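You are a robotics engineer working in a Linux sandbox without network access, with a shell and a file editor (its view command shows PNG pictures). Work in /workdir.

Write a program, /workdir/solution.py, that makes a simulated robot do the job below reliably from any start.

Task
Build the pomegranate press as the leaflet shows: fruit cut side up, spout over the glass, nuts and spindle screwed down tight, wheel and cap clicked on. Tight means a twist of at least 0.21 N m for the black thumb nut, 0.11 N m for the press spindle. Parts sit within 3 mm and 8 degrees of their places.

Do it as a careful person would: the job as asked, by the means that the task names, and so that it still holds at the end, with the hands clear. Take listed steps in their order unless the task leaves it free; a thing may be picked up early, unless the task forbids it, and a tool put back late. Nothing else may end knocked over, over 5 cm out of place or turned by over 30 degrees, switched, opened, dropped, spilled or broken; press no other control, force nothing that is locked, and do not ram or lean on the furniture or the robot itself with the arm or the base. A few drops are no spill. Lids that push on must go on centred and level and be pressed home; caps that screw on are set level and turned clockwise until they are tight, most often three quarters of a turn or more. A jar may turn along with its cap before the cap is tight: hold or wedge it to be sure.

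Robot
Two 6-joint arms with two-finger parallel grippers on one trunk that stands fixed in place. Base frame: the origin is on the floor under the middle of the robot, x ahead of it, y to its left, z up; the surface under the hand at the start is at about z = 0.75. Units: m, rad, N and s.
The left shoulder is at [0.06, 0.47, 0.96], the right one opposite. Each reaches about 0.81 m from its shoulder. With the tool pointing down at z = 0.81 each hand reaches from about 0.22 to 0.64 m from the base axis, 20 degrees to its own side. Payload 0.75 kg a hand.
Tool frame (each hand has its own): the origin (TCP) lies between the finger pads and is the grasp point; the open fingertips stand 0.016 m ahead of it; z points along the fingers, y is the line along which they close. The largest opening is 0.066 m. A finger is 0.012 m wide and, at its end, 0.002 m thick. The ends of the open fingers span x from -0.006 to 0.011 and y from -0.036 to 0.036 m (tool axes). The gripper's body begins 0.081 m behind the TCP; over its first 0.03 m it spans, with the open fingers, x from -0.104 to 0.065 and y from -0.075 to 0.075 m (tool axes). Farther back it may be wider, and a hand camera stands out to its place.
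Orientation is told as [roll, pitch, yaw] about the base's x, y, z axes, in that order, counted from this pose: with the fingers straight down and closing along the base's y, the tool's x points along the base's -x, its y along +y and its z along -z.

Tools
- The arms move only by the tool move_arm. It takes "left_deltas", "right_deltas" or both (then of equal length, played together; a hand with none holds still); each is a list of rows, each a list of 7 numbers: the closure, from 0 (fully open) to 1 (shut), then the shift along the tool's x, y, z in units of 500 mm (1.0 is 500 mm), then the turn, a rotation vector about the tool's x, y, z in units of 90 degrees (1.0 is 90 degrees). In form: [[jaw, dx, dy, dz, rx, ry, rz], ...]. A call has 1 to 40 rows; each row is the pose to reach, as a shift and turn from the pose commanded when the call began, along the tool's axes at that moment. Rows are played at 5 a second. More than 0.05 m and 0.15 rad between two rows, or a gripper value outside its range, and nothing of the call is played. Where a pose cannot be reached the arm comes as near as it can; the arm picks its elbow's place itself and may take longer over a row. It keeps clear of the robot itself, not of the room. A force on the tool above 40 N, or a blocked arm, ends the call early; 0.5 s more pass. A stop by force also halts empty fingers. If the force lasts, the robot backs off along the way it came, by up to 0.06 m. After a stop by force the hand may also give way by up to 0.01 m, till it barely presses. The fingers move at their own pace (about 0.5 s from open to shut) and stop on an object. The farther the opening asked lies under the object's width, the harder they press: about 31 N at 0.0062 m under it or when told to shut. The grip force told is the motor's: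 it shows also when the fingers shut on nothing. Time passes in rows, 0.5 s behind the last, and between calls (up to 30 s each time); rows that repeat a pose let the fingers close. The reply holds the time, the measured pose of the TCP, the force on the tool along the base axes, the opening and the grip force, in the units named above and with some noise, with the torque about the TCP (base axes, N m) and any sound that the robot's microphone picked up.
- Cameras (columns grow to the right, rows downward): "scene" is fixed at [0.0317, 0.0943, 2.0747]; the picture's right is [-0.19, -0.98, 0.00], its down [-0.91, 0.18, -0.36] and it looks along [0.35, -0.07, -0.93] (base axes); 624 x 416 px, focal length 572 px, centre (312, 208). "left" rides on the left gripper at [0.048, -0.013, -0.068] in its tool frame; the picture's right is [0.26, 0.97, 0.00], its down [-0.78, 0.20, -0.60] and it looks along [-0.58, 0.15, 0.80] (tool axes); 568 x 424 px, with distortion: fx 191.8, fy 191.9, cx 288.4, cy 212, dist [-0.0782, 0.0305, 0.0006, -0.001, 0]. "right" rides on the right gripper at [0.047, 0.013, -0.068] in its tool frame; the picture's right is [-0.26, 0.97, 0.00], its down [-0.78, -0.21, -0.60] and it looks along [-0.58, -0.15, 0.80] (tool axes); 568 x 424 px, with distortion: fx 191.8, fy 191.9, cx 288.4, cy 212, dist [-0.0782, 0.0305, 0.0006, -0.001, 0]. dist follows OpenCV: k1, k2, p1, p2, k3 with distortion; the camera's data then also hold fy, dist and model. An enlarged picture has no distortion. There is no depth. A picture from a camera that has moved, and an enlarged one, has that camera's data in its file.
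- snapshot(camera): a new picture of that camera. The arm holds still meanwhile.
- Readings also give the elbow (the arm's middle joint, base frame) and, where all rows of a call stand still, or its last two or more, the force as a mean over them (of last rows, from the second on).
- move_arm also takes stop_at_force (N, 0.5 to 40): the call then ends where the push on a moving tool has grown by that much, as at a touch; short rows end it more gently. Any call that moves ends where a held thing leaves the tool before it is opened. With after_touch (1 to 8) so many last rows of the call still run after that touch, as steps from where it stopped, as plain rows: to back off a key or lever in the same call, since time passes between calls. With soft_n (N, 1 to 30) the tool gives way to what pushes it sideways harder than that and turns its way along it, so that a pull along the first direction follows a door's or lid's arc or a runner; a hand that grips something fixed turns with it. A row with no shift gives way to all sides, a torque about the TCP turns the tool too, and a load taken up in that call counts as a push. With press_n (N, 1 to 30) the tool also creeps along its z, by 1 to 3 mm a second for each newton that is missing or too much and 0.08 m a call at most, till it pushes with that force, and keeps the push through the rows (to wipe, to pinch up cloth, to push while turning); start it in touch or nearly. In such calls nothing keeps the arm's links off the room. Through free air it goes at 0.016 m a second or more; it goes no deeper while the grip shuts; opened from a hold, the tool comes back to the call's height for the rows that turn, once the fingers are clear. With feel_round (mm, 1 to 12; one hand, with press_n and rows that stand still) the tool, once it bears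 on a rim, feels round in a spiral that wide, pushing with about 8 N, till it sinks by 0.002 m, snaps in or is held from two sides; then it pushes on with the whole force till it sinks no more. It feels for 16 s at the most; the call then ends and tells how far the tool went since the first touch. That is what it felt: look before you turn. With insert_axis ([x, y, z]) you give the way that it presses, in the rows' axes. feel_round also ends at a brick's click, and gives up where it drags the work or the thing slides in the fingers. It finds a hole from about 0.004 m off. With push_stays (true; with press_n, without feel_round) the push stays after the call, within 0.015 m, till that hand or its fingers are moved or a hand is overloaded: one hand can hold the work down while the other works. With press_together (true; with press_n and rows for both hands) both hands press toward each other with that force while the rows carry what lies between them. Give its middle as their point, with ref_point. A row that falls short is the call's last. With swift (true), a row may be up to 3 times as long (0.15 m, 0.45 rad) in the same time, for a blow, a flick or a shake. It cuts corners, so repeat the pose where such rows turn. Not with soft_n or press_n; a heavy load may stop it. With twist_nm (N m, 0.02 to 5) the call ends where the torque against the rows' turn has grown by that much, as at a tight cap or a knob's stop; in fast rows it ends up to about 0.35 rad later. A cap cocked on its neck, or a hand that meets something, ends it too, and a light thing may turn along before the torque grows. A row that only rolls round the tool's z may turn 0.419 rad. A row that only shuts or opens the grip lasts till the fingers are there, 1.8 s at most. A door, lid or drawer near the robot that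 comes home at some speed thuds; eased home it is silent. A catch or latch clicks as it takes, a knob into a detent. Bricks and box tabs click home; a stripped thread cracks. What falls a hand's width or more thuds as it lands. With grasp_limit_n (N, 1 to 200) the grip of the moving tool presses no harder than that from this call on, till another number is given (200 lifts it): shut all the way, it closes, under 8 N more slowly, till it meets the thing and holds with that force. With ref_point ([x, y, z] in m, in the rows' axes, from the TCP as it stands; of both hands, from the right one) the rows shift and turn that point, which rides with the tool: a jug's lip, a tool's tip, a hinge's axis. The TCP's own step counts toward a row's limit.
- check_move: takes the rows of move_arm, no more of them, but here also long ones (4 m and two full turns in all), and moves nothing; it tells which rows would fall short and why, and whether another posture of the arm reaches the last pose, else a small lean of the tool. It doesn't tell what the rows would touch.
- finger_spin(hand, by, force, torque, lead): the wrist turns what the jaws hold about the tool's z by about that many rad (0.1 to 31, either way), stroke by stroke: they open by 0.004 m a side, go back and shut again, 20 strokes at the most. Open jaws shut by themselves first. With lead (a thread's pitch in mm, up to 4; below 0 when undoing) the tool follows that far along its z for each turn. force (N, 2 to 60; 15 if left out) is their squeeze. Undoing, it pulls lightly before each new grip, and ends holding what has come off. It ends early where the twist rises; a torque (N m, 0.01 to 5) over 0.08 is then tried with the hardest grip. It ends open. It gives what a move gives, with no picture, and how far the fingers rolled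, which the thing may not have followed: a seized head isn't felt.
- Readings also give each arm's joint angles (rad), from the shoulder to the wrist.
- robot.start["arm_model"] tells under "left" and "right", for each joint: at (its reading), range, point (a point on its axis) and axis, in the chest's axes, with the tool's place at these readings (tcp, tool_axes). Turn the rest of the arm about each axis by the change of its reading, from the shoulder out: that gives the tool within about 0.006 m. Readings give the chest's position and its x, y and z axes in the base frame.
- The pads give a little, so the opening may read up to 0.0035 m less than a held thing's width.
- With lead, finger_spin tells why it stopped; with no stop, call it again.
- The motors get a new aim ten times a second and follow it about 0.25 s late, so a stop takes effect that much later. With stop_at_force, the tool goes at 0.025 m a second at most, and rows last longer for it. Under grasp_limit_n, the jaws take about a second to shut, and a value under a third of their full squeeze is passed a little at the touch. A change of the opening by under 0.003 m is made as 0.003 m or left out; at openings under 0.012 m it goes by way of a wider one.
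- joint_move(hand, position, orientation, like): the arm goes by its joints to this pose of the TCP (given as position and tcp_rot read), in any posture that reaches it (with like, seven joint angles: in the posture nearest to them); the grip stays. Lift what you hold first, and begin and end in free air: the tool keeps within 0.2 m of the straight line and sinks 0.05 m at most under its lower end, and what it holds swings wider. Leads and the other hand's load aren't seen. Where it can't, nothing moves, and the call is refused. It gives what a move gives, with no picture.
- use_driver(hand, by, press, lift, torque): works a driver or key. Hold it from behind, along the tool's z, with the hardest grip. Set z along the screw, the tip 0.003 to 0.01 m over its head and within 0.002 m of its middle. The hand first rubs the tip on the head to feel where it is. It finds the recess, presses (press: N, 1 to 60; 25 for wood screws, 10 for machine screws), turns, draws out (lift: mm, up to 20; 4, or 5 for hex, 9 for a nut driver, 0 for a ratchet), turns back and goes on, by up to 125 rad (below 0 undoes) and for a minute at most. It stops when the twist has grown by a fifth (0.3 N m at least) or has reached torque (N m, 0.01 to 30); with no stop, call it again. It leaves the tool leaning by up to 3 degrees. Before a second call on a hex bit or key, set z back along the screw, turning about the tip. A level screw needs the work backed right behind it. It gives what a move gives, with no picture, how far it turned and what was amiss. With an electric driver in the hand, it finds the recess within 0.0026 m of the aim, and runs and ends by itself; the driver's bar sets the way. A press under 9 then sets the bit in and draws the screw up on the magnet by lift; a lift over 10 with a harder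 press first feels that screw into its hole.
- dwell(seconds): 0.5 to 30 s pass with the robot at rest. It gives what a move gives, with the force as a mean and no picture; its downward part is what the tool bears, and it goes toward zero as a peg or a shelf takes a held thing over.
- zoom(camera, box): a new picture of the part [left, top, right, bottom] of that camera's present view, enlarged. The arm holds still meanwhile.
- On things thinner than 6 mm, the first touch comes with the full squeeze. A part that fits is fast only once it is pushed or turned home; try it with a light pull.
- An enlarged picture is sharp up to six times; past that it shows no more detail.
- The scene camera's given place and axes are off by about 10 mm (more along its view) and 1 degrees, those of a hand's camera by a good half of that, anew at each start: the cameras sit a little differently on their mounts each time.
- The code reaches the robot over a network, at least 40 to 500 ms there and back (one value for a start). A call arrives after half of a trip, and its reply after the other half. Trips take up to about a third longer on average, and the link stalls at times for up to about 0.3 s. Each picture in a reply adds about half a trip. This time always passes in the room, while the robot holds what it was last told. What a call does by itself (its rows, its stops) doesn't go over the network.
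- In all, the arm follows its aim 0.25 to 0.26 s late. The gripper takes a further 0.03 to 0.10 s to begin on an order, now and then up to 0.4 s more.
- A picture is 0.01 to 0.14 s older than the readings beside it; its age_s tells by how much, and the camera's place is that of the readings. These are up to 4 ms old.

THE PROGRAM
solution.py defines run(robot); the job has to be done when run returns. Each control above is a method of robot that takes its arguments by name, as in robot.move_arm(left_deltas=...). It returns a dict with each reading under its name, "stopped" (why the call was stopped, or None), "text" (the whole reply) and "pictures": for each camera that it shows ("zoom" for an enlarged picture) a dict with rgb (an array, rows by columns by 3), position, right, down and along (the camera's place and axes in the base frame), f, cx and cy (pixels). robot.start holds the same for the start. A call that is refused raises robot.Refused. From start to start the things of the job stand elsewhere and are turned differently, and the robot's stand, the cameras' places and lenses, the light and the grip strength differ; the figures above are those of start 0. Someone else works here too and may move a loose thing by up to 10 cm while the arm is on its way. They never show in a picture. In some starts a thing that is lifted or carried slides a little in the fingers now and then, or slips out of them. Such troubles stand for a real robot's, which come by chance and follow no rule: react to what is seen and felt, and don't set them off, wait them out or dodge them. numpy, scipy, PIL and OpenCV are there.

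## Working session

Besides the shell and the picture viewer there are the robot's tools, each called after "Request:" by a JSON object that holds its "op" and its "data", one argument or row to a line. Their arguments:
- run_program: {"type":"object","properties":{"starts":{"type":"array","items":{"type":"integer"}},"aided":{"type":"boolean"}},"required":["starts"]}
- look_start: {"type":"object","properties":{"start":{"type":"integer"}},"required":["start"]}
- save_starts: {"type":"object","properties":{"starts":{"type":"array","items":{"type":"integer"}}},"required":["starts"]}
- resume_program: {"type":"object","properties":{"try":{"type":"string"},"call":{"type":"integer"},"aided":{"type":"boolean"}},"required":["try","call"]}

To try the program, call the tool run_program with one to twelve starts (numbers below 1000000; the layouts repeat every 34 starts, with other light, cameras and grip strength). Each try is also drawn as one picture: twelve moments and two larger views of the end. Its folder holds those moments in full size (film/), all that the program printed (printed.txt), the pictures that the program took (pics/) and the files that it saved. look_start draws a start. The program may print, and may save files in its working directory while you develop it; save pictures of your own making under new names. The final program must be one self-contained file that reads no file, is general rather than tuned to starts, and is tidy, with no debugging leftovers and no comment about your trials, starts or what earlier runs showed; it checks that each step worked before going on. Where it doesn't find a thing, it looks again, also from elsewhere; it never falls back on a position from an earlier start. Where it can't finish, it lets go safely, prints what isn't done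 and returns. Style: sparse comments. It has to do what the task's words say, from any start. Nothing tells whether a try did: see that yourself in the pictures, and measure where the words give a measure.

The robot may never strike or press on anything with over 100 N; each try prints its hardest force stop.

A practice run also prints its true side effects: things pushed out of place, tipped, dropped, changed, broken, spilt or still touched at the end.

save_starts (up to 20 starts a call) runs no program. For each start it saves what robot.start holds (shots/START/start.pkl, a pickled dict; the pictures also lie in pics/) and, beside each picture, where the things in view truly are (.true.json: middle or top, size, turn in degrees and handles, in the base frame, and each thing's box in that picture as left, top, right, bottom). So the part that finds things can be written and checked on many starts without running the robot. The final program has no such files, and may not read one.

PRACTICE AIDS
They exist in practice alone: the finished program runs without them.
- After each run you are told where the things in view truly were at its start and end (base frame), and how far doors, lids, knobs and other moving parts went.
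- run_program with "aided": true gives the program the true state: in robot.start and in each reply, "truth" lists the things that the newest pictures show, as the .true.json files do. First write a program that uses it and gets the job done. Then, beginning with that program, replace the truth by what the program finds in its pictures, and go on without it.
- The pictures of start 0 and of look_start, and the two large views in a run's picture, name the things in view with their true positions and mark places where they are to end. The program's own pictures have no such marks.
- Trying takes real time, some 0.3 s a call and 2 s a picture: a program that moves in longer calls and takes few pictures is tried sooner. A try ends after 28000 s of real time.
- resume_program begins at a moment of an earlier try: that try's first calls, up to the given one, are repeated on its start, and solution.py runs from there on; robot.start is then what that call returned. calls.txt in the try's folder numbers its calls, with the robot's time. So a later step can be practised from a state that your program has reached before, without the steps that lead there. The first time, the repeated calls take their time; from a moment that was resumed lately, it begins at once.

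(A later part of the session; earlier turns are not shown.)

```bash
cd /workdir && sed -n '/^found/,$p' runs/013_start0/log.txt | grep -v '\[k' | cut -c1-220 | head -150; head -5 runs/013_start0/calls.txt
```

```text
found fruit 0.74 [370.8 158.8]
found nut 0.68 [ 606.1 -146.8]
found disc 0.67 [731.  267.6]
found nut 0.65 [ 308.9 -154.7]
found basket 0.60 [360.4 350.9]
found strainer 0.56 [343. -40.]
found wheel 0.53 [ 308.7 -280.4]
found crossbar 0.53 [ 394.9 -235. ]
found plate 0.51 [498.6 360.7]
found pan 0.49 [507.6 173.9]
found cap 0.48 [340.6  32.2]
found glass 0.41 [383.3 262.5]
found spindle 0.55 [ 587.2 -272.5  761.4]
=== checkpoint 67 cpu 12 next glass
stand [370. -24.] way ['strainer', 'cap']
pick strainer right az 60 tilt 0 1
    right [ 247.2 -328.8  939.3] w 66.1 F [-2.8 -2.8 -0.5] 
    right [341.9 -41.  805.2] w 66.1 F [-3.9 -6.   1.2] 
  sight strainer score 0.61 n 817 surprise 0.2 [-0.5 -0.9  0.4  0.1 -0.   0. ]
    right [341.9 -41.  805.2] w 66.1 F [-3.3 -4.5  1.1] 
    right [341.9 -40.8 788.4] w 66.1 F [0.1 1.5 3. ] 
    right [341.1 -41.6 786.2] w 66.1 F [1.8 4.2 0. ] 
    right [342.1 -41.3 781.8] w 66.1 F [-4.8 -6.8  1.5] 
    right [342.9 -41.2 783. ] w 66.1 F [ 0.8  0.4 -2.2] 
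settle 2 [-0.4  0.4  5.4  0.4 -0.2  0.2]
    right [342.8 -41.5 780.6] w 66.1 F [ 2.5  5.  -0.5] 
    right [342.6 -42.3 778. ] w 66.1 F [1.1 2.1 1.2] 
    right [343.1 -41.  778.4] w 66.1 F [-4.2 -6.4  0.9] 
settle 2 [-0.6  0.1  0.5 -0.1  0.2 -0. ]
    right [342.5 -40.  778.2] w 48.3 F [-3.  -3.   1.5] 
    right [340.8 -41.5 783.7] w 48.3 F [ 0.7  0.8 -5.1] 
    right [ 329.1 -207.3  810.2] w 48.3 F [0.3 0.7 2.5] 
  sight strainer score 0.65 n 851 surprise 0.3 [ 0.4  0.7 -0.1  0.2 -0.   0. ]
    right [ 328.8 -211.4  780.9] w 48.3 F [-3.5 -2.7  2.2] 
    right [ 331.7 -209.7  777. ] w 47.9 F [-4.4 -4.5 10.1] 
  sink [ 1.7  0.1 -0.9 -0.1 -0.3 -0. ]
    right [ 332.5 -208.4  775.3] w 66.1 F [-0.6  0.1  1.9] 
    right [ 331.9 -209.5  790.2] w 66.1 F [ 0.8 -0.5 -5.8] 
    right [ 331.9 -209.6  790.2] w 66.1 F [ 0.1  0.2 -5.7] 
=== checkpoint 87 cpu 16 next glass
stand [370. -24.] way ['cap']
pick cap left az 0 tilt 0 1
    right [ 254.5 -379.  1081.2] w 66.1 F [3.8 1.5 2.6] 
    right [ 148.7 -620.8 1075.8] w 66.1 F [-1.5  2.9 -2.4] 
    left [227.  381.9 961.5] w 66.1 F [-2.8  1.8 -1.3] 
    left [341.5  35.3 795.6] w 66.1 F [-5.   6.8  0.9] 
  sight cap score 0.79 n 192 surprise 6.4 [-1.   0.9  3.   0.  -0.5 -0. ]
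    left [341.7  35.5 795.1] w 38.0 F [-3.8  6.7  2. ] 
    left [338.7  35.8 782.4] w 38.0 F [ 0.8 -1.7  2.7] 
    left [338.8  35.9 775.1] w 38.0 F [-4.1  6.6  2.4] 
    left [340.3  32.2 778.6] w 38.0 F [-1.8  2.3 -2.3] 
    left [340.8  31.6 778.9] w 38.0 F [ 3.8 -7.  -1.3] 
settle 2 [-1.2  1.5  3.5 -0.3 -0.2 -0.1]
    left [339.   32.6 772.3] w 38.0 F [ 2.7 -3.   1.6] 
settle 0 [ 0.5  0.6 -0.8  0.2  0.1  0.1]
    left [339.   32.4 772.3] w 19.8 F [ 2.5 -4.1  4.7] 
    left [338.7  33.  780.6] w 19.8 F [ 2.6 -3.  -3.1] 
    left [288.9 130.2 798.8] w 19.8 F [ 3.6 -6.  -3.1] 
  sight cap score 0.75 n 178 surprise 0.8 [ 0.4 -0.2 -0.8  0.3 -1.   0. ]
    left [291.1 127.9 780.1] w 19.8 F [-1.5  2.4  2.8] 
    left [290.2 129.2 771.7] w 19.8 F [-2.2  2.  12.7] 
  sink [ 0.9 -1.3  1.5 -0.5 -0.3 -0.1]
    left [289.1 130.7 766.5] w 37.6 F [ 0.4 -1.2  1.6] 
    left [288.5 131.8 785.6] w 37.6 F [-0.3 -0.1 -4.8] 
    left [290.2 130.  788.1] w 65.7 F [ 3.1 -3.8 -3.7] 
=== checkpoint 107 cpu 21 next glass
stand [370. -24.] way []
    left [515.7  88.4 920.4] w 65.7 F [-8.6  5.1 -1.1] 
    left [539.8  73.4 963.3] w 65.7 F [-10.2   5.4  -1.9] 
  sight press score 0.56 n 462 surprise 1.2 [ 0.3  0.6  1.8  0.  -0.2 -0.1]
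    left [539.9  73.7 963.2] w 35.7 F [-10.9   6.1  -1.9] 
    left [539.3  74.  955.6] w 35.7 F [14.1 -7.3  1.8] 
    left [541.4  72.  865. ] w 35.7 F [ 2.1 -0.4  2.3] 
    left [537.2  73.6 854.5] w 35.7 F [13.  -6.3 -1. ] 
    left [537.1  72.8 856.9] w 35.7 F [-2.1  1.4 -3.2] 
    left [539.8  72.7 861.1] w 35.7 F [-6.5  4.  -1.3] 
settle 2 [-0.5  0.1 -0.2 -0.2 -0.2 -0.2]
    right [ 309.4 -398.6 1015.5] w 66.1 F [-2.7 -1.5 -1.5] 
    right [524.7 -72.3 963.5] w 66.1 F [-8.2 -9.2 -1.8] 
  sight press score 0.67 n 292 surprise 0.3 [-0.9 -0.8  0.9  0.1 -0.1  0. ]
    right [524.9 -71.4 962.6] w 36.1 F [2.9 4.  2.9] 
    right [522.4 -74.  948.1] w 36.1 F [ 7.6 10.1 -0.1] 
    right [523.1 -74.3 863.2] w 36.1 F [1.  1.8 1.8] 
    right [522.8 -75.  859.5] w 36.1 F [-5.1 -7.   1.2] 
    right [522.2 -74.6 858.8] w 36.1 F [-3.2 -4.4  0.6] 
settle 2 [ 0.   0.6  1.  -0.1 -0.   0.1]
    left [539.6  73.4 860.7] w 7.6 F [-4.4  2.5 -0.2] 
    right [522.3 -74.4 859.1] w 7.6 F [-6.8 -7.5  1. ] 
    left [493.5  81.5 857.3] w 7.6 F [ 1.  -1.7  0.2] stopped in row 11 (right hand): the held thing left the tool; the commanded pose is now the measured one
    right [463.2 -84.3 853. ] w 0.0 F [-2.9 -4.3 -0.9] stopped in row 11 (right hand): the held thing left the tool; the commanded pose is now the measured one
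    left [493.5  81.8 857.1] w 35.7 F [ 0.4 -0.5  0. ] 
    right [463.7 -84.3 853.4] w 36.1 F [-0.1  0.1  0.6] 
    left [492.9  81.5 957.1] w 35.7 F [ 1.  -0.4 -3.2] 
    left [493.2  81.6 958.6] w 65.7 F [ 0.  -0.1 -3.8] 
    right [462.9 -83.2 952.3] w 36.1 F [ 1.   2.3 -4.1] 
    right [463.  -83.2 952.3] w 66.1 F [ 1.3  2.3 -3.3] 
Traceback (most recent call last):
  File "solution.py", line 2058, in run
    c.build()
    ~~~~~~~^^
  File "solution.py", line 2000, in build
    self.bring_base_near()
    ~~~~~~~~~~~~~~~~~~~~^^
  File "solution.py", line 1919, in bring_base_near
    self.drag(goal)
    ~~~~~~~~~^^^^^^
  File "solution.py", line 1869, in drag
    self.haul(goal)
    ~~~~~~~~~^^^^^^
  File "solution.py", line 1903, in haul
    raise Trouble(f"the base does not slide: {reply['stopped']}")
<run_path>.Trouble: the base does not slide: stopped in row 11 (right hand): the held thing left the tool; the commanded pose is now the measured one

1 4.8 s move_arm
2 7.1 s move_arm
3 11.5 s move_arm
4 11.6 s zoom
5 11.7 s zoom
```

```bash
cd /workdir && ls && wc -l src/*.py && cat build.py debug.py m_run.py && cat src/a_geom.py src/b_shapes.py
```

```text
__pycache__
build.py
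cal0.pkl
cal1_0.pkl
cal1_14.pkl
cal1_7.pkl
debug.py
dev.py
exp1.py
fitarm.py
kin.py
lay.py
ld.py
m_collect.py
m_run.py
meas.py
mont.py
ov.py
pics
plot.py
runs
sfm.py
shots
solution.py
src
start0
t.py
t_survey.py
tmp.pkl
v
   127 src/a_geom.py
   119 src/b_shapes.py
   160 src/c_models.py
   222 src/d_vision.py
   345 src/e_arm.py
   167 src/f_plan.py
   268 src/g_survey.py
   182 src/h_cell.py
   183 src/i_skills.py
   147 src/j_drag.py
    84 src/k_job.py
  2004 total
"""build.py [extra.py ...]: development build; build.py final: the clean program."""
import glob,sys,re
final=sys.argv[1:]==['final']
text=''.join(open(f).read() for f in sorted(glob.glob('/workdir/src/*.py')))
if final:
    text=''.join(l for l in text.splitlines(True) if not l.rstrip().endswith('#DBG'))
else:
    text+='\n\n'+open('/workdir/debug.py').read()+''.join('\n\n'+open(f).read() for f in sys.argv[1:])
compile(text,'solution.py','exec')
open('/workdir/solution.py','w').write(text)
print(len(text.splitlines()),'lines')
import pickle, time, os, sys, traceback
np.set_printoptions(precision=1, suppress=True, linewidth=200)
_LOG = []
def log(*a):
    with open('log.txt', 'a') as f: print(*a, file=f)
def mmdeg(d): return np.round(np.array(d) / np.repeat([MM, DEG], 3)[:len(d)], 1)
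_N = [0]
def keep(view, items, tag):
    img = view.rgb.copy()
    for (shape, T), col in zip(items, itertools.cycle([(0, 255, 0), (0, 255, 255), (255, 0, 255), (255, 255, 0)])):
        p, _ = outline(view, shape, T, (), 5)
        for u in np.round(view.pixels(apply(T, p))).astype(int): img[u[1], u[0]] = col
    os.makedirs('k', exist_ok=True); _N[0] += 1
    cv2.imwrite(f'k/{_N[0]:03d}_{tag}.png', img[::-1, ::-1, ::-1])
    pickle.dump(dict(jpg=cv2.imencode('.png', view.rgb)[1], f=view.f, cx=view.centre[0] + .5, cy=view.centre[1] + .5, T=view.T, poses=[T for _, T in items]), open(f'k/{_N[0]:03d}_{tag}.pkl', 'wb'))
    log(f'  [k {_N[0]}]')
def said(reply):
    return ' | '.join(l for l in reply['text'].split('\n') if l and not l.startswith(('left', 'right', 'chest', 'time', 'truth', 'The picture')))[:300]
class Counted:
    def __init__(s, robot, n=0): s.r, s.n, s.start, s.Refused, s.truth = robot, n, robot.start, robot.Refused, None
    def __getattr__(s, k):
        f = getattr(s.r, k)
        def call(**a):
            s.n += 1
            r = f(**a); s.truth = r.get('truth') or s.truth
            return r
        return call
class _P(pickle.Pickler):
    def persistent_id(s, o):
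        if isinstance(o, Counted): return 'robot'
        if isinstance(o, Kind): return [k for k in KINDS if KINDS[k] is o][0]
        if isinstance(o, type) and o.__name__ in globals() and globals()[o.__name__] is o and o.__module__ == Thing.__module__: return 'class ' + o.__name__
def checkpoint(cell):
    log(f'=== checkpoint {cell.robot.n} cpu {time.process_time():.0f} next {cell.to_do[0].name if cell.to_do else None}')
    with open(f'state{cell.robot.n}.pkl', 'wb') as f: _P(f).dump(cell)
def restore(path, robot):
    class U(pickle.Unpickler):
        def persistent_load(s, k): return robot if k == 'robot' else globals()[k[6:]] if k.startswith('class ') else KINDS[k]
    return U(open(path, 'rb')).load()
def begin(robot):
    if robot.start['time_s'] > 1:
        run_, n = open('/workdir/resume.txt').read().split()
        c = restore(f'/workdir/runs/{run_}/state{n}.pkl', Counted(robot, int(n)))
        c.to_do = seats()[len(seats()) - len(c.to_do):]
        return c
    return Builder(Counted(robot))
def run(robot):
    c = begin(robot)
    try:
        c.build()
    except Exception:
        log(traceback.format_exc())
"""Builds the pomegranate press with two arms, guided by the scene camera and the hand cameras."""
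import itertools
import math

import cv2
import numpy as np
from scipy.ndimage import maximum_filter
from scipy.spatial import ConvexHull
from scipy.spatial.transform import Rotation

MM = 0.001
DEG = math.pi / 180
TABLE = 0.75
UP = np.array([0.0, 0.0, 1.0])
HANDS = ("left", "right")


class Trouble(Exception):
    """A step did not work out."""


# ---------------------------------------------------------------- poses

def rot(v):
    return cv2.Rodrigues(np.array(v, float))[0]


def rotvec(R):
    return Rotation.from_matrix(R).as_rotvec()


def rx(a):
    c, s = math.cos(a), math.sin(a)
    return np.array([[1, 0, 0], [0, c, -s], [0, s, c]])


def ry(a):
    c, s = math.cos(a), math.sin(a)
    return np.array([[c, 0, s], [0, 1, 0], [-s, 0, c]])


def rz(a):
    c, s = math.cos(a), math.sin(a)
    return np.array([[c, -s, 0], [s, c, 0], [0, 0, 1]])


def frame(p=(0, 0, 0), R=None):
    T = np.eye(4)
    T[:3, 3] = p
    if R is not None:
        T[:3, :3] = R
    return T


def inv(T):
    return frame(-T[:3, :3].T @ T[:3, 3], T[:3, :3].T)


def apply(T, points):
    return np.asarray(points) @ T[:3, :3].T + T[:3, 3]


def shifted(T, d):
    return frame(T[:3, 3] + d, T[:3, :3])


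def raised(T, height):
    return shifted(T, UP * height)


def nudged(T, d):
    """T shifted by d[:3] and turned about its own origin by d[3:], both in outer axes."""
    return frame(T[:3, 3] + d[:3], rot(d[3:]) @ T[:3, :3])


def offset(A, B):
    return np.r_[B[:3, 3] - A[:3, 3], rotvec(B[:3, :3] @ A[:3, :3].T)]


def norm(v):
    return np.linalg.norm(v, axis=-1)


def unit(v):
    return v / np.maximum(norm(v), 1e-12)[..., None]


def wrap(a):
    return (a + math.pi) % math.tau - math.pi


def yaw_of(T):
    return math.atan2(T[1, 0] - T[0, 1], T[0, 0] + T[1, 1])


def tilt_of(T):
    return math.acos(min(1.0, max(-1.0, T[2, 2])))


def level(T, height=TABLE):
    return frame((*T[:2, 3], height), rz(yaw_of(T)))


def heading(a):
    return np.array([math.cos(a), math.sin(a), 0.0])


def skew(v):
    return np.array([[0, -v[2], v[1]], [v[2], 0, -v[0]], [-v[1], v[0], 0]])


def lever(source, target):
    """Takes a small motion told at the point `source` to the same motion told at `target`."""
    M = np.eye(6)
    M[:3, 3:] = -skew(target - source)
    return M


def spread(shift, turn, R=None):
    """Square root of a pose's covariance, from standard deviations in mm and degrees along R's axes."""
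    L = np.diag(np.r_[np.ones(3) * shift * MM, np.ones(3) * turn * DEG])
    return L if R is None else np.kron(np.eye(2), R) @ L


def root(covariance):
    values, vectors = np.linalg.eigh(covariance)
    return vectors * np.sqrt(np.maximum(values, 0))


# ---------------------------------------------------------------- solids

class Lathe:
    """A turned solid. The profile lists (radius, height) in mm, from the bottom round the outside to the top."""

    def __init__(self, profile, at=(0, 0, 0), R=None, faint=(), rough=()):
        self.profile = np.array(profile, float) * MM
        self.T = frame(np.array(at) * MM, R)
        self.rims = [v for i, v in enumerate(self.profile) if v[0] > 0 and i not in faint]
        pairs = list(zip(self.profile, np.roll(self.profile, -1, 0)))
        self.flanks = [(a, b) for i, (a, b) in enumerate(pairs) if b[1] - a[1] > 1.4 * MM and i not in rough]
        self.flats = np.array([(a[1], *sorted((a[0], b[0]))) for a, b in pairs if a[1] == b[1]]).reshape(-1, 3)
        self.cones = np.array([(*a, *(b - a)) for a, b in pairs if a[1] != b[1] and a[0] + b[0] > 0])
        radius, low, high = self.profile[:, 0].max(), self.profile[:, 1].min(), self.profile[:, 1].max()
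        self.corners = apply(self.T, list(itertools.product((-radius, radius), (-radius, radius), (low, high))))

    def edges(self, eye, step):
        eye = apply(inv(self.T), eye)
        points, tangents = [np.zeros((0, 3))], [np.zeros((0, 3))]
        for r, z in self.rims:
            a = np.linspace(0, math.tau, max(12, int(math.tau * r / step)), endpoint=False)
            points.append(np.c_[r * np.cos(a), r * np.sin(a), np.full(len(a), z)])
            tangents.append(np.c_[-np.sin(a), np.cos(a), 0 * a])
        for (r0, z0), (r1, z1) in self.flanks:
            c = (r0 + (r1 - r0) * (eye[2] - z0) / (z1 - z0)) / max(math.hypot(eye[0], eye[1]), 1e-9)
            for side in (-1, 1) if abs(c) < 0.9 else ():
                out = heading(math.atan2(eye[1], eye[0]) + side * math.acos(c))
                line = line_samples(out * (r0 + 3e-5) + UP * z0, out * (r1 + 3e-5) + UP * z1, step)
                points.append(line[0])
                tangents.append(line[1])
        return apply(self.T, np.vstack(points)), np.vstack(tangents) @ self.T[:3, :3].T

    def hides(self, points, eye):
        P = apply(inv(self.T), points)
        D = apply(inv(self.T), eye) - P
        start = (0.5 * MM / norm(D))[:, None]
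        px, py, pz, dx, dy, dz = (v[:, None] for v in (*P.T, *D.T))
        with np.errstate(divide="ignore", invalid="ignore"):
            t = (self.flats[:, 0] - pz) / dz
            r = np.hypot(px + t * dx, py + t * dy)
            hidden = ((t > start) & (t < 1) & (r > self.flats[:, 1]) & (r < self.flats[:, 2])).any(1)
            r0, z0, run, rise = self.cones.T
            k0, k1 = r0 + run / rise * (pz - z0), run / rise * dz
            a, b, c = dx * dx + dy * dy - k1 * k1, px * dx + py * dy - k0 * k1, px * px + py * py - k0 * k0
            width = np.sqrt(b * b - a * c)
            for t in ((-b - width) / a, (-b + width) / a):
                along = (pz + t * dz - z0) / rise
                hidden |= ((t > start) & (t < 1) & (along > 0) & (along < 1)).any(1)
        return hidden


class Hull:
    """A convex solid, given by its corners in mm."""

    def __init__(self, corners, sharp=True):
        self.corners = np.array(corners, float) * MM
        hull = ConvexHull(self.corners)
        self.planes = np.unique(hull.equations.round(7), axis=0)
        creases = [tuple(np.intersect1d(hull.simplices[i], hull.simplices[j]))
                   for i, neighbours in enumerate(hull.neighbors) for j in neighbours
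                   if sharp and hull.equations[i, :3] @ hull.equations[j, :3] < 0.9]
        self.lines = [self.corners[list(pair)] for pair in sorted(set(creases))]

    def edges(self, eye, step):
        lines = [(np.zeros((0, 3)), np.zeros((0, 3)))] + [line_samples(a, b, step) for a, b in self.lines]
        return np.vstack([p for p, _ in lines]), np.vstack([t for _, t in lines])

    def hides(self, points, eye):
        depth = points @ self.planes[:, :3].T + self.planes[:, 3] + 0.05 * MM
        rate = (eye - points) @ self.planes[:, :3].T
        t = -depth / np.where(rate == 0, 1e-12, rate)
        return np.where(rate < 0, t, 0).max(1, initial=0) < np.where(rate >= 0, t, 1).min(1, initial=1)


def line_samples(a, b, step):
    n = max(1, int(norm(b - a) / step))
    return a + (np.arange(n)[:, None] + 0.5) / n * (b - a), np.tile(unit(b - a), (n, 1))


def box(x, y, z, R=None, sharp=True):
    corners = np.array(list(itertools.product(x, y, z)), float)
    return Hull(corners if R is None else corners @ R.T, sharp)


class Shape:
    def __init__(self, *solids, clear=False):
        self.solids, self.clear = solids, clear
        self.corners = np.vstack([s.corners for s in solids])
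        self.middle = (self.corners.min(0) + self.corners.max(0)) / 2
        self.reach = norm(self.corners - self.middle).max()

    def edges(self, eye, step):
        parts = [s.edges(eye, step) for s in self.solids]
        return np.vstack([p for p, _ in parts]), np.vstack([t for _, t in parts])

    def hides(self, points, eye):
        hidden = np.zeros(len(points), bool)
        rays = points - eye
        nearest = np.clip(rays @ (self.middle - eye) / (rays * rays).sum(1), 0, 1)
        close = np.flatnonzero(norm(eye + rays * nearest[:, None] - self.middle) < self.reach)
        for solid in self.solids if len(close) and not self.clear else ():
            hidden[close] |= solid.hides(points[close], eye)
        return hidden


class Posed:
    """A shape set at a pose, as one solid of a larger shape."""

    def __init__(self, shape, T):
        self.shape, self.T, self.corners = shape, T, apply(T, shape.corners)

    def edges(self, eye, step):
        points, tangents = self.shape.edges(apply(inv(self.T), eye), step)
        return apply(self.T, points), tangents @ self.T[:3, :3].T

    def hides(self, points, eye):
        return self.shape.hides(apply(inv(self.T), points), apply(inv(self.T), eye))
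```

```bash
cd /workdir && cat src/c_models.py src/d_vision.py
```

```text
# ---------------------------------------------------------------- the things

def rounded_plate(x, y, z, fillet):
    levels = ((0, fillet), (0.3 * fillet, 0.3 * fillet), (fillet, 0))
    solids = [Hull([corner for a, b in levels for corner in itertools.product(
        (x[0] + a, x[1] - a), (y[0] + a, y[1] - a), (z[0] + b, z[1] - b))], sharp=False)]
    for (low, high), across, axis in ((x, y, 0), (y, x, 1)):
        profile = [(0, low + fillet), (fillet, low + fillet), (fillet, high - fillet), (0, high - fillet)]
        for side, level in itertools.product((across[0] + fillet, across[1] - fillet), (z[0] + fillet, z[1] - fillet)):
            at, R = ((0, side, level), ry(90 * DEG)) if axis == 0 else ((side, 0, level), rx(-90 * DEG))
            solids.append(Lathe(profile, at, R, faint=range(4)))
    return solids


def fingers(opening, pad=0.0):
    """Both fingers in the tool's frame; with a pad they are enlarged, to mask what they hide."""
    half, solids = opening / MM / 2, []
    for side in (-1, 1):
        tip = [(x, side * (half + y), 15.5 + pad) for x in (-1.6 - pad, 8.4 + pad) for y in (-pad, 1.8 + pad)]
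        foot = [(x, side * (half + y), -40) for x in (-22 - pad, 18.9 + pad) for y in (5.5 - pad, 26.4 + pad)]
        solids.append(Hull(tip + foot))
        solids.append(box((-30, 27), (side * (half + 5), side * (half + 28)), (-62, -40), sharp=False))
    return Shape(*solids)


ROD_X, RING_Y = 72.1, -83.4
TAB = np.array([(x, y, z) for x, z in ((46.8, 72), (51.6, 72), (51.6, 79), (49.6, 79), (46.8, 76)) for y in (-6, 6)])
BASE = Shape(
    *rounded_plate((-94.9, 94.9), (-112.8, 55.4), (3.2, 15.8), 3.9),
    Lathe([(0, 15.8), (35.9, 15.8), (27.9, 23.9), (27.9, 66), (52, 66), (52, 72), (0, 72)]),
    Lathe([(21.3, 15.8), (24.8, 15.8), (24.8, 19.9), (21.3, 19.9)], (0, RING_Y, 0)),
    *[Lathe([(0, 15.8), (3.9, 15.8), (3.9, 191), (2.8, 192.2), (0, 192.2)], (x, 0, 0)) for x in (-ROD_X, ROD_X)],
    *[Hull(TAB @ rz(a * DEG).T) for a in (45, 135, 225, 315)])
RACK = Shape(box((-99.7, 99.7), (-51.8, 51.8), (0, 9.8)),
             Lathe([(6.8, 10), (13, 10), (13, 33.4), (12.4, 34), (6.8, 34)], (55.3, 0.4, 0), faint=(0,)))
RACK_SEATS = {"washer": [(-60, -28, 18), (0, -28, 18)], "column": [(-75, 25.5, 10), (-20, 25.5, 10)]}
HOLDER = (55.3, 0.4, 10)


def post(radius, low, high, x=0.0, y=0.0, wall=0.0):
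    """An obstacle is a row of: middle, half sizes, corner radius, wall (0 if solid), bottom and top."""
    return np.array([x, y, 0, 0, radius, wall, low, high]) * MM


def block(x, y, low, high):
    return np.array([np.mean(x), np.mean(y), (x[1] - x[0]) / 2, (y[1] - y[0]) / 2, 0, 0, low, high]) * MM


class Kind:
    """What a thing looks like, the room it takes and where it is gripped; lengths in mm.

    It is gripped `width` wide at the height `at`, on its axis or, by a wall, `aside` from it.
    `symmetry` is the turn after which it looks the same, 0 for a round thing.
    """

    def __init__(self, shape, room, width=0, at=0, aside=0, spare=9, force=200, symmetry=0):
        self.shape, self.room, self.force, self.symmetry = shape, np.array(room), force, symmetry
        self.width, self.at, self.aside = width * MM, at * MM, aside * MM
        self.open = min(width + 2 * spare, 66) * MM
        self.top = self.room[:, 7].max()
        self.radius = (norm(np.abs(self.room[:, :2]) + self.room[:, 2:4]) + self.room[:, 4]).max()
        ring = np.array([heading(a) for a in np.arange(12) * math.tau / 12])[:, :2]
        self.skins = []
        for x, y, hx, hy, r, _, low, high in self.room:
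            plan = [(u, v) for u in np.linspace(-hx, hx, 2 + int(hx * 150)) for v in np.linspace(-hy, hy, 2 + int(hy * 150))]
            levels = np.linspace(low, high, 2 + int((high - low) * 60))
            self.skins.append(np.array([(x + u, y + v, z) for z in levels for u, v in (ring * r if r else plan)]))
        self.skin = np.vstack(self.skins)


def turned(profile, clear=False, **options):
    return Shape(Lathe(profile, **options), clear=clear)


KINDS = {
    "base": Kind(BASE, [block((-95, 95), (-113, 56), 0, 16), post(52, 16, 79), post(25, 16, 20, y=RING_Y),
                        post(5, 16, 192, -ROD_X), post(5, 16, 192, ROD_X)], symmetry=math.tau),
    "rack": Kind(RACK, [block((-100, 100), (-52, 52), 0, 10), post(13, 10, 34, 55.3),
                        *[post(5, 10, 21, x, y) for x, y, _ in RACK_SEATS["washer"]],
                        *[post(4, 10, 50, x, y) for x, y, _ in RACK_SEATS["column"]]], symmetry=math.tau),
    "glass": Kind(turned([(0, 0), (20, 0), (19.85, 41.3), (19, 42), (18.2, 41.3), (17, 7.3), (0, 7.3)], clear=True),
                  [post(20, 0, 42)], 40, 31, force=15),
    "strainer": Kind(turned([(0, 0), (14, 0), (16.5, 12), (24.5, 12), (24.5, 15.3), (24.6, 21.4), (24, 22), (22, 22),
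                             (21.4, 21.5), (21.4, 17), (16.7, 16), (16.2, 15.3), (15.6, 13.1), (13.1, 0.5), (0, 0.5)],
                            faint=(1, 2, 9), rough=(1,)),
                     [post(16.5, 0, 12), post(24.6, 12, 22)], 49, 18, force=20),
    "pan": Kind(Shape(Lathe([(0, 0), (45.5, 0), (46, 2.5), (46, 19.4), (45.5, 20), (43.6, 20), (43.1, 19.4), (43.1, 4),
                             (4.1, 4), (4.1, 8.6), (2.4, 10.1), (0, 10.1)], faint=(1, 7)),
                      box((-7.85, -5.6), (-80, -45.5), (4.7, 12)), box((5.6, 7.85), (-80, -45.5), (4.7, 12)),
                      box((-7.85, 7.85), (-80, -45.5), (3.1, 4.7))),
                [post(46, 0, 4), post(46, 0, 20, wall=3), post(4, 4, 10), block((-8, 8), (-80, -46), 3, 12)],
                3, 12, aside=44.5, spare=7, symmetry=math.tau),
    "disc": Kind(turned([(5, 0), (29, 0.5), (29, 8.5), (28.5, 9), (5.5, 9), (5, 8.5)]), [post(29, 0, 9)], 58, 7.5),
    "fruit": Kind(turned([(0, 0), (14, 0), (21, 4.2), (25.8, 10.7), (28, 18), (28.1, 26.2), (0, 26.2)], faint=(1, 2, 3, 4)),
                  [post(22, 0, 8), post(28, 8, 27)], 56, 22, force=6),
    "basket": Kind(turned([(30.5, 0.3), (34, 0.4), (34, 49.4), (33.45, 50), (31, 50), (30.5, 49.4)]),
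                   [post(34, 0, 50, wall=3.5)], 3.5, 44, aside=32.25, spare=7),
    "plate": Kind(turned([(0, 0), (29, 0.2), (29, 4.9), (28.1, 6), (9, 6), (9, 29.1), (8, 30), (0, 30)]),
                  [post(29, 0, 6), post(9, 6, 30)], 18, 20),
    "column": Kind(turned([(4.4, 0), (9.5, 0.5), (9.5, 139.3), (8.9, 140), (5.1, 140), (4.35, 139.2)], faint=(0,)),
                   [post(9.5, 0, 140)], 19, 120),
    "crossbar": Kind(Shape(box((-88, 88), (-13.85, 13.85), (0.2, 13.8)),
                           *[Lathe([(0, 13.8), (4.6, 13.8), (4.6, 13.81), (0, 13.81)], (x, 0, 0), faint=(1,)) for x in (-ROD_X, ROD_X)],
                           Lathe([(6.45, 13.8), (13, 13.8), (13, 25.4), (12.4, 26), (7.05, 26), (6.45, 25.4)], faint=(0,))),
                     [block((-88, 88), (-14, 14), 0, 14), post(13, 14, 26)], 26, 21.5, symmetry=math.pi),
    "washer": Kind(turned([(4.55, 0), (12, 0.45), (12, 3.4), (11.5, 4), (5.1, 4), (4.55, 3.4)], faint=(0,)),
                   [post(12, 0, 4)], 24, 4.5, spare=6),
    "nut": Kind(turned([(4.3, 0), (9, 0), (9, 5.3), (16, 5.3), (16, 15.4), (15.4, 16), (4.9, 16), (4.3, 15.4)], faint=(0, 2)),
                [post(9, 0, 5), post(16.3, 5, 16)], 32, 11),
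    "spindle": Kind(turned([(0, 0), (3.8, 0), (5.4, 3), (5.4, 38), (13, 38), (13, 54), (4, 54), (4, 65), (0, 65)],
                           faint=(2, 3, 6)),
                    [post(6, 0, 38), post(13, 38, 54), post(4, 54, 65)], 26, 46),
    "wheel": Kind(turned([(0, 0), (9, 0), (9, 5), (29.1, 5), (29.1, 12.9), (27.1, 15), (23, 15), (21, 13), (5, 13), (5, 18.8),
                          (4, 20), (0, 20)], faint=(1, 2)),
                  [post(9, 0, 5), post(29.2, 5, 15), post(5, 15, 20)], 58, 10.5),
    "cap": Kind(turned([(0, 0), (10.1, 0.3), (10.2, 11.5), (7.25, 14.5), (0, 14.5)]), [post(10.3, 0, 15)], 20, 8),
}
LOADED_RACK = Shape(*RACK.solids, *[Lathe(KINDS[name].shape.solids[0].profile / MM, at, faint=(0,))
                                    for name, seats in RACK_SEATS.items() for at in seats])


class Thing:
    """A thing whose pose is kept in the room's frame or in that of its parent: another thing or an arm."""

    def __init__(self, name, T=None):
        self.name, self.kind, self.pose, self.parent = name, KINDS[name], T, None

    @property
    def T(self):
        return self.pose if self.parent is None else self.parent.T @ self.pose

    @T.setter
    def T(self, T):
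        self.pose = T if self.parent is None else inv(self.parent.T) @ T

    @property
    def holder(self):
        return None if self.parent is None or isinstance(self.parent, Thing) else self.parent

    def mount(self, parent, pose=None):
        T = self.T
        self.parent, self.pose = parent, pose
        if pose is None:
            self.T = T

    def obstacles(self, T=None):
        """The thing's obstacle rows in the room, each followed by the cosine and sine of its turn."""
        T, rows = self.T if T is None else T, []
        for x, y, hx, hy, r, wall, low, high in self.kind.room:
            ends, yaw = apply(T, [(x, y, low), (x, y, high)]), yaw_of(T)
            if tilt_of(T) > 8 * DEG:
                run = ends[1] - ends[0]
                girth = r + math.hypot(hx, hy)
                slope = girth * math.sin(tilt_of(T))
                hx, hy, r, wall, yaw = norm(run[:2]) / 2 + girth * abs(T[2, 2]), girth, 0, 0, math.atan2(run[1], run[0])
                ends[:, 2] = ends[:, 2].min() - slope, ends[:, 2].max() + slope
            rows.append([*ends.mean(0)[:2], hx, hy, r, wall, *ends[:, 2], math.cos(yaw), math.sin(yaw)])
        return np.array(rows)


# ---------------------------------------------------------------- fitting shapes to pictures

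class View:
    """An undistorted picture, the pose of its camera and the colour gradients in it."""

    def __init__(self, picture, T):
        self.rgb, self.T, self.f = np.asarray(picture["rgb"])[..., :3], T, picture["f"]
        self.centre = np.array([picture["cx"], picture["cy"]]) - 0.5
        self.size = np.array(self.rgb.shape[1::-1])
        self.smooth = cv2.GaussianBlur(self.rgb.astype(np.float32), (0, 0), 1.0)
        self.gx, self.gy = gradients(self.smooth)
        self.grain = max(1.0, 2.5 * float(np.median(np.sqrt((self.gx ** 2 + self.gy ** 2).sum(2)))))
        self.maps = {}

    @property
    def eye(self):
        return self.T[:3, 3]

    def pixels(self, points):
        local = apply(inv(self.T), points)
        return local[..., :2] / np.maximum(local[..., 2:], 1e-3) * self.f + self.centre

    def steeliness(self, blur):
        """For each pixel: 1 on bright metal, -1 on warm colours like the table's, 0 on dark grey."""
        r, g, b = np.moveaxis(np.log(cv2.GaussianBlur(self.smooth, (0, 0), blur) + 4), 2, 0)
        wood = (r - b > 0.35) & (r - g < 0.5)
        warmth, light = (np.median((r - b)[wood]), np.median(g[wood])) if wood.mean() > 0.02 else (0.7, np.median(g))
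        grey = np.clip((warmth - r + b - 0.1) / 0.4, 0, 1)
        return np.float32(grey * np.clip((g - light + 0.9) / 0.4, 0, 1) - 1 + grey)

    def ray(self, pixel):
        return unit(self.T[:3, :3] @ np.r_[(pixel - self.centre) / self.f, 1])

    def inside(self, pixels, margin=3):
        return ((pixels >= margin) & (pixels < self.size - 1 - margin)).all(-1)

    def linearise(self, points, tangents):
        """Pixels, edge normals, and how far each edge moves along its normal when its point moves."""
        local = apply(inv(self.T), points)
        slope = local[:, :2] / local[:, 2:]
        along = tangents @ self.T[:3, :3]
        along = unit(along[:, :2] - slope * along[:, 2:])
        normals = np.c_[-along[:, 1], along[:, 0]]
        gain = np.c_[normals, -(normals * slope).sum(1)] * self.f / local[:, 2:]
        return slope * self.f + self.centre, normals, gain @ self.T[:3, :3].T

    def nearest_edges(self, pixels, normals, width):
        """Distance along each normal to the likeliest edge, and how well that edge supports the point."""
        steps = np.arange(-int(2.5 * width) - 2, int(2.5 * width) + 3)
        along = np.c_[normals[:, 1], -normals[:, 0]]
        gx = gy = 0
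        for slide in (-2, 0, 2):
            at = ((pixels + slide * along)[:, None] + steps[:, None] * normals[:, None]).astype(np.float32)
            gx = gx + cv2.remap(self.gx, at, None, cv2.INTER_LINEAR) / 3
            gy = gy + cv2.remap(self.gy, at, None, cv2.INTER_LINEAR) / 3
        nx, ny = normals[:, 0, None, None], normals[:, 1, None, None]
        across, askew = norm(gx * nx + gy * ny), norm(gx * ny - gy * nx)[:, 1:-1]
        before, peak, after = across[:, :-2], across[:, 1:-1], across[:, 2:]
        place = steps[1:-1] + np.clip(0.5 * (after - before) / np.maximum(2 * peak - before - after, 1e-6), -1, 1)
        support = peak ** 2 / (peak ** 2 + self.grain ** 2 + (3 * askew) ** 2) * ((peak >= before) & (peak > after))
        support *= np.exp(-0.5 * (place / width) ** 2)
        best = np.arange(len(pixels)), support.argmax(1)
        return place[best], support[best]

    def edge_maps(self, shrink):
        """For each of twelve directions, how much each pixel of the shrunk picture lies on such an edge."""
        if shrink not in self.maps:
            small = cv2.resize(self.smooth, None, fx=1 / shrink, fy=1 / shrink, interpolation=cv2.INTER_AREA)
            self.maps[shrink] = oriented_edges(small)
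        return self.maps[shrink]


def gradients(image):
    return cv2.Sobel(image, cv2.CV_32F, 1, 0, scale=0.125), cv2.Sobel(image, cv2.CV_32F, 0, 1, scale=0.125)


def oriented_edges(image):
    gx, gy = gradients(image)
    xx, yy, xy = (gx * gx).sum(2), (gy * gy).sum(2), (gx * gy).sum(2)
    grain = max(1.0, 9 * float(np.median(xx + yy)))
    maps = []
    for a in np.arange(12) * math.pi / 12:
        c, s = math.cos(a), math.sin(a)
        across = np.maximum(c * c * xx + s * s * yy + 2 * c * s * xy, 0)
        crest = across / (cv2.dilate(across, np.ones((3, 3))) + 1e-6)
        strength = across / (across + grain + 6 * np.maximum(xx + yy - across, 0)) * np.sqrt(crest)
        maps.append(strength - 0.6 * cv2.blur(strength, (9, 9)))
    return maps


def outline(view, shape, T, blockers=(), spacing=7.0, margin=3):
    """The points of a shape's edges that the view shows, and their tangents, in the shape's frame."""
    eye = apply(inv(T), view.eye)
    depth = max((apply(T, shape.middle) - view.eye) @ view.T[:3, 2], 0.04)
    points, tangents = shape.edges(eye, spacing * depth / view.f)
    outer = apply(T, points)
    keep = view.inside(view.pixels(outer), margin) & ((outer - view.eye) @ view.T[:3, 2] > 0.02)
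    keep &= np.abs((unit(points - eye) * tangents).sum(1)) < 0.96
    points, tangents = points[keep], tangents[keep]
    for other, pose in [(shape, T), *blockers]:
        keep = ~other.hides(apply(inv(pose) @ T, points), apply(inv(pose), view.eye))
        points, tangents = points[keep], tangents[keep]
    return points, tangents


class Fit:
    """A pose, the share of its outline found in the pictures, and what the pictures tell about it."""

    def __init__(self, T, score=0.0, count=0, info=np.zeros((6, 6)), pull=np.zeros(6), surprise=0.0):
        self.T, self.score, self.count, self.info, self.pull, self.surprise = T, score, count, info, pull, surprise

    @property
    def merit(self):
        return self.score - 0.002 * self.surprise


def refine(sights, shape, prior, doubt, T, widths=(4, 3, 2, 2, 1.3, 1, 1)):
    """Pulls a shape's pose onto the edges in the sights, which are pairs of a view and what may block it."""
    u = np.linalg.lstsq(doubt, offset(prior, T), rcond=1e-6)[0]
    for k, width in enumerate(widths):
        T = nudged(prior, doubt @ u)
        if k % 4 == 0:
            outlines = [outline(view, shape, T, blockers) for view, blockers in sights]
        info, pull, supports = np.zeros((6, 6)), np.zeros(6), []
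        for (view, _), (points, tangents) in zip(sights, outlines):
            if len(points) < 8:
                continue
            outer = apply(T, points)
            pixels, normals, gain = view.linearise(outer, tangents @ T[:3, :3].T)
            gap, support = view.nearest_edges(pixels, normals, width)
            J = np.c_[gain, np.cross(outer - T[:3, 3], gain)]
            weight = support / max(1.0, support.sum() / 40) / (0.7 * width) ** 2
            info += J.T @ (J * weight[:, None])
            pull += J.T @ (gap * weight)
            supports.append(support)
        if not supports:
            return Fit(T)
        step = np.linalg.solve(doubt.T @ info @ doubt + np.eye(len(u)), doubt.T @ pull - u)
        u = u + step
    supports = np.concatenate(supports)
    return Fit(nudged(prior, doubt @ u), supports.mean(), len(supports), info, pull - info @ doubt @ step, u @ u)


def guesses(view, blockers, shape, prior, doubt, count):
    """Slides the outline over the picture, for a spread of poses, and returns the poses that match best."""
    points, tangents = outline(view, shape, prior, blockers, 10)
    if len(points) < 8:
        return []
    outer = apply(prior, points)
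    base = view.pixels(outer)
    flow = np.stack([view.pixels(apply(nudged(prior, d * 0.01), points)) - base for d in doubt.T], -1) * 100
    slide = flow.mean(0)
    warp = (flow - slide).reshape(-1, flow.shape[2])
    _, sizes, modes = np.linalg.svd(warp / math.sqrt(len(points)), full_matrices=False)
    reach = 3 * norm(slide).max()
    shrink = int(np.clip(max(reach / 25, sizes[0] / 2), 2, 4))
    span = int(min(reach, 260) / shrink) + 2
    maps = [cv2.copyMakeBorder(m, *[2 * span] * 4, cv2.BORDER_CONSTANT, value=0.1) for m in view.edge_maps(shrink)]
    counts = np.minimum((2.2 * sizes[:3] / (1.3 * shrink)).astype(int), (6, 2, 1)[:len(sizes)])
    grid = np.stack(np.mgrid[-span:span + 1, -span:span + 1][::-1], -1) * shrink
    steer = slide.T @ np.linalg.inv(slide @ slide.T + np.eye(2))
    found = []
    for index in itertools.product(*[range(-n, n + 1) for n in counts]):
        u = (np.array(index) * 2.2 / (counts + 0.5)) @ modes[:len(counts)]
        u = u - steer @ (slide @ u)
        T = nudged(prior, doubt @ u)
        pixels, normals, _ = view.linearise(apply(T, points), tangents @ T[:3, :3].T)
        pixels = np.clip(pixels, -shrink * (span - 1), view.size + shrink * (span - 3))
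        bins = np.round(np.arctan2(normals[:, 1], normals[:, 0]) / math.pi * 12).astype(int) % 12
        total = np.zeros(grid.shape[:2], np.float32)
        for (x, y), b in zip(np.round((pixels + 0.5) / shrink - 0.5).astype(int) + span, bins):
            total += maps[b][y:y + 2 * span + 1, x:x + 2 * span + 1]
        trials = u + grid @ steer.T
        total = total / len(points) - 0.002 * (trials ** 2).sum(-1)
        peaks = np.argwhere(total == maximum_filter(total, 5))
        for y, x in peaks[np.argsort(-total[tuple(peaks.T)])[:count]]:
            found.append((total[y, x], nudged(prior, doubt @ trials[y, x])))
    return [T for _, T in sorted(found, key=lambda item: -item[0])[:count]]


def locate(sights, shape, prior, doubt, count=4):
    """Finds a shape near its prior pose; doubt is the square root of that pose's covariance."""
    starts = [prior] + [T for view, blockers in sights for T in guesses(view, blockers, shape, prior, doubt, count)]
    best = max((refine(sights, shape, prior, doubt, T) for T in starts), key=lambda fit: fit.merit)
    return refine(sights, shape, prior, doubt, best.T, (1.5, 1, 1))


def lying(point, yaw, slope, kind):
    """The pose of a long thing whose grip is at the point, its top end toward yaw and raised by the slope."""
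    return frame(point, rz(yaw) @ ry(math.pi / 2 - slope)) @ frame((0, 0, -kind.at))


def match_metal(sights, kind, centre, sigma, rounds=9):
    """Lays a turned metal thing's silhouette on images of steeliness. Its place is: grip point, yaw and slope."""
    inner, outer = [], []
    for *_, radius, _, low, high in kind.room:
        for z in np.arange(low + MM, high, 2 * MM):
            inner += [(z, u * (radius - 2 * MM)) for u in np.linspace(-1, 1, int(radius / MM / 2.5) + 1)]
            outer += [(z, side * (radius + 1.5 * MM)) for side in (-1, 1)]
        outer += [(z, side * (radius - 4 * MM)) for z in (low - 2.5 * MM, high + 2.5 * MM) for side in (-1, 1)] * 2
    along, across = np.array(inner + outer).T - [[kind.at], [0]]
    weights = np.r_[np.full(len(inner), 0.5 / len(inner)), np.full(len(outer), -0.5 / len(outer))]
    random, mean, cover = np.random.default_rng(0), np.array(centre, float), np.diag(np.square(sigma))
    for _ in range(rounds):
        trials = random.multivariate_normal(mean, cover, 1500)
        yaw, slope = trials[:, 3:].T
        axis = np.c_[np.cos(yaw) * np.cos(slope), np.sin(yaw) * np.cos(slope), np.sin(slope)]
        scores = 0
        for view, image in sights:
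            side = unit(np.cross(axis, trials[:, :3] - view.eye))
            pixels = view.pixels(trials[:, None, :3] + along[:, None] * axis[:, None] + across[:, None] * side[:, None])
            scores = scores + cv2.remap(image, np.float32(pixels), None, cv2.INTER_LINEAR) @ weights / len(sights)
        best = np.argsort(0.004 * np.square((trials - centre) / sigma).sum(1) - scores)[:40]
        if np.ptp(trials[best, 3]) > 2:
            best = best[abs(wrap(trials[best, 3] - trials[best[0], 3])) < 0.6]
            trials[best, 3] = trials[best[0], 3] + wrap(trials[best, 3] - trials[best[0], 3])
        mean = trials[best].mean(0)
        scatter = trials[best] - mean
        cover = 1.5 * scatter.T @ scatter / len(best) + 0.05 * cover
    return Fit(lying(mean[:3], *mean[3:], kind), float(scores[best[0]]))
```

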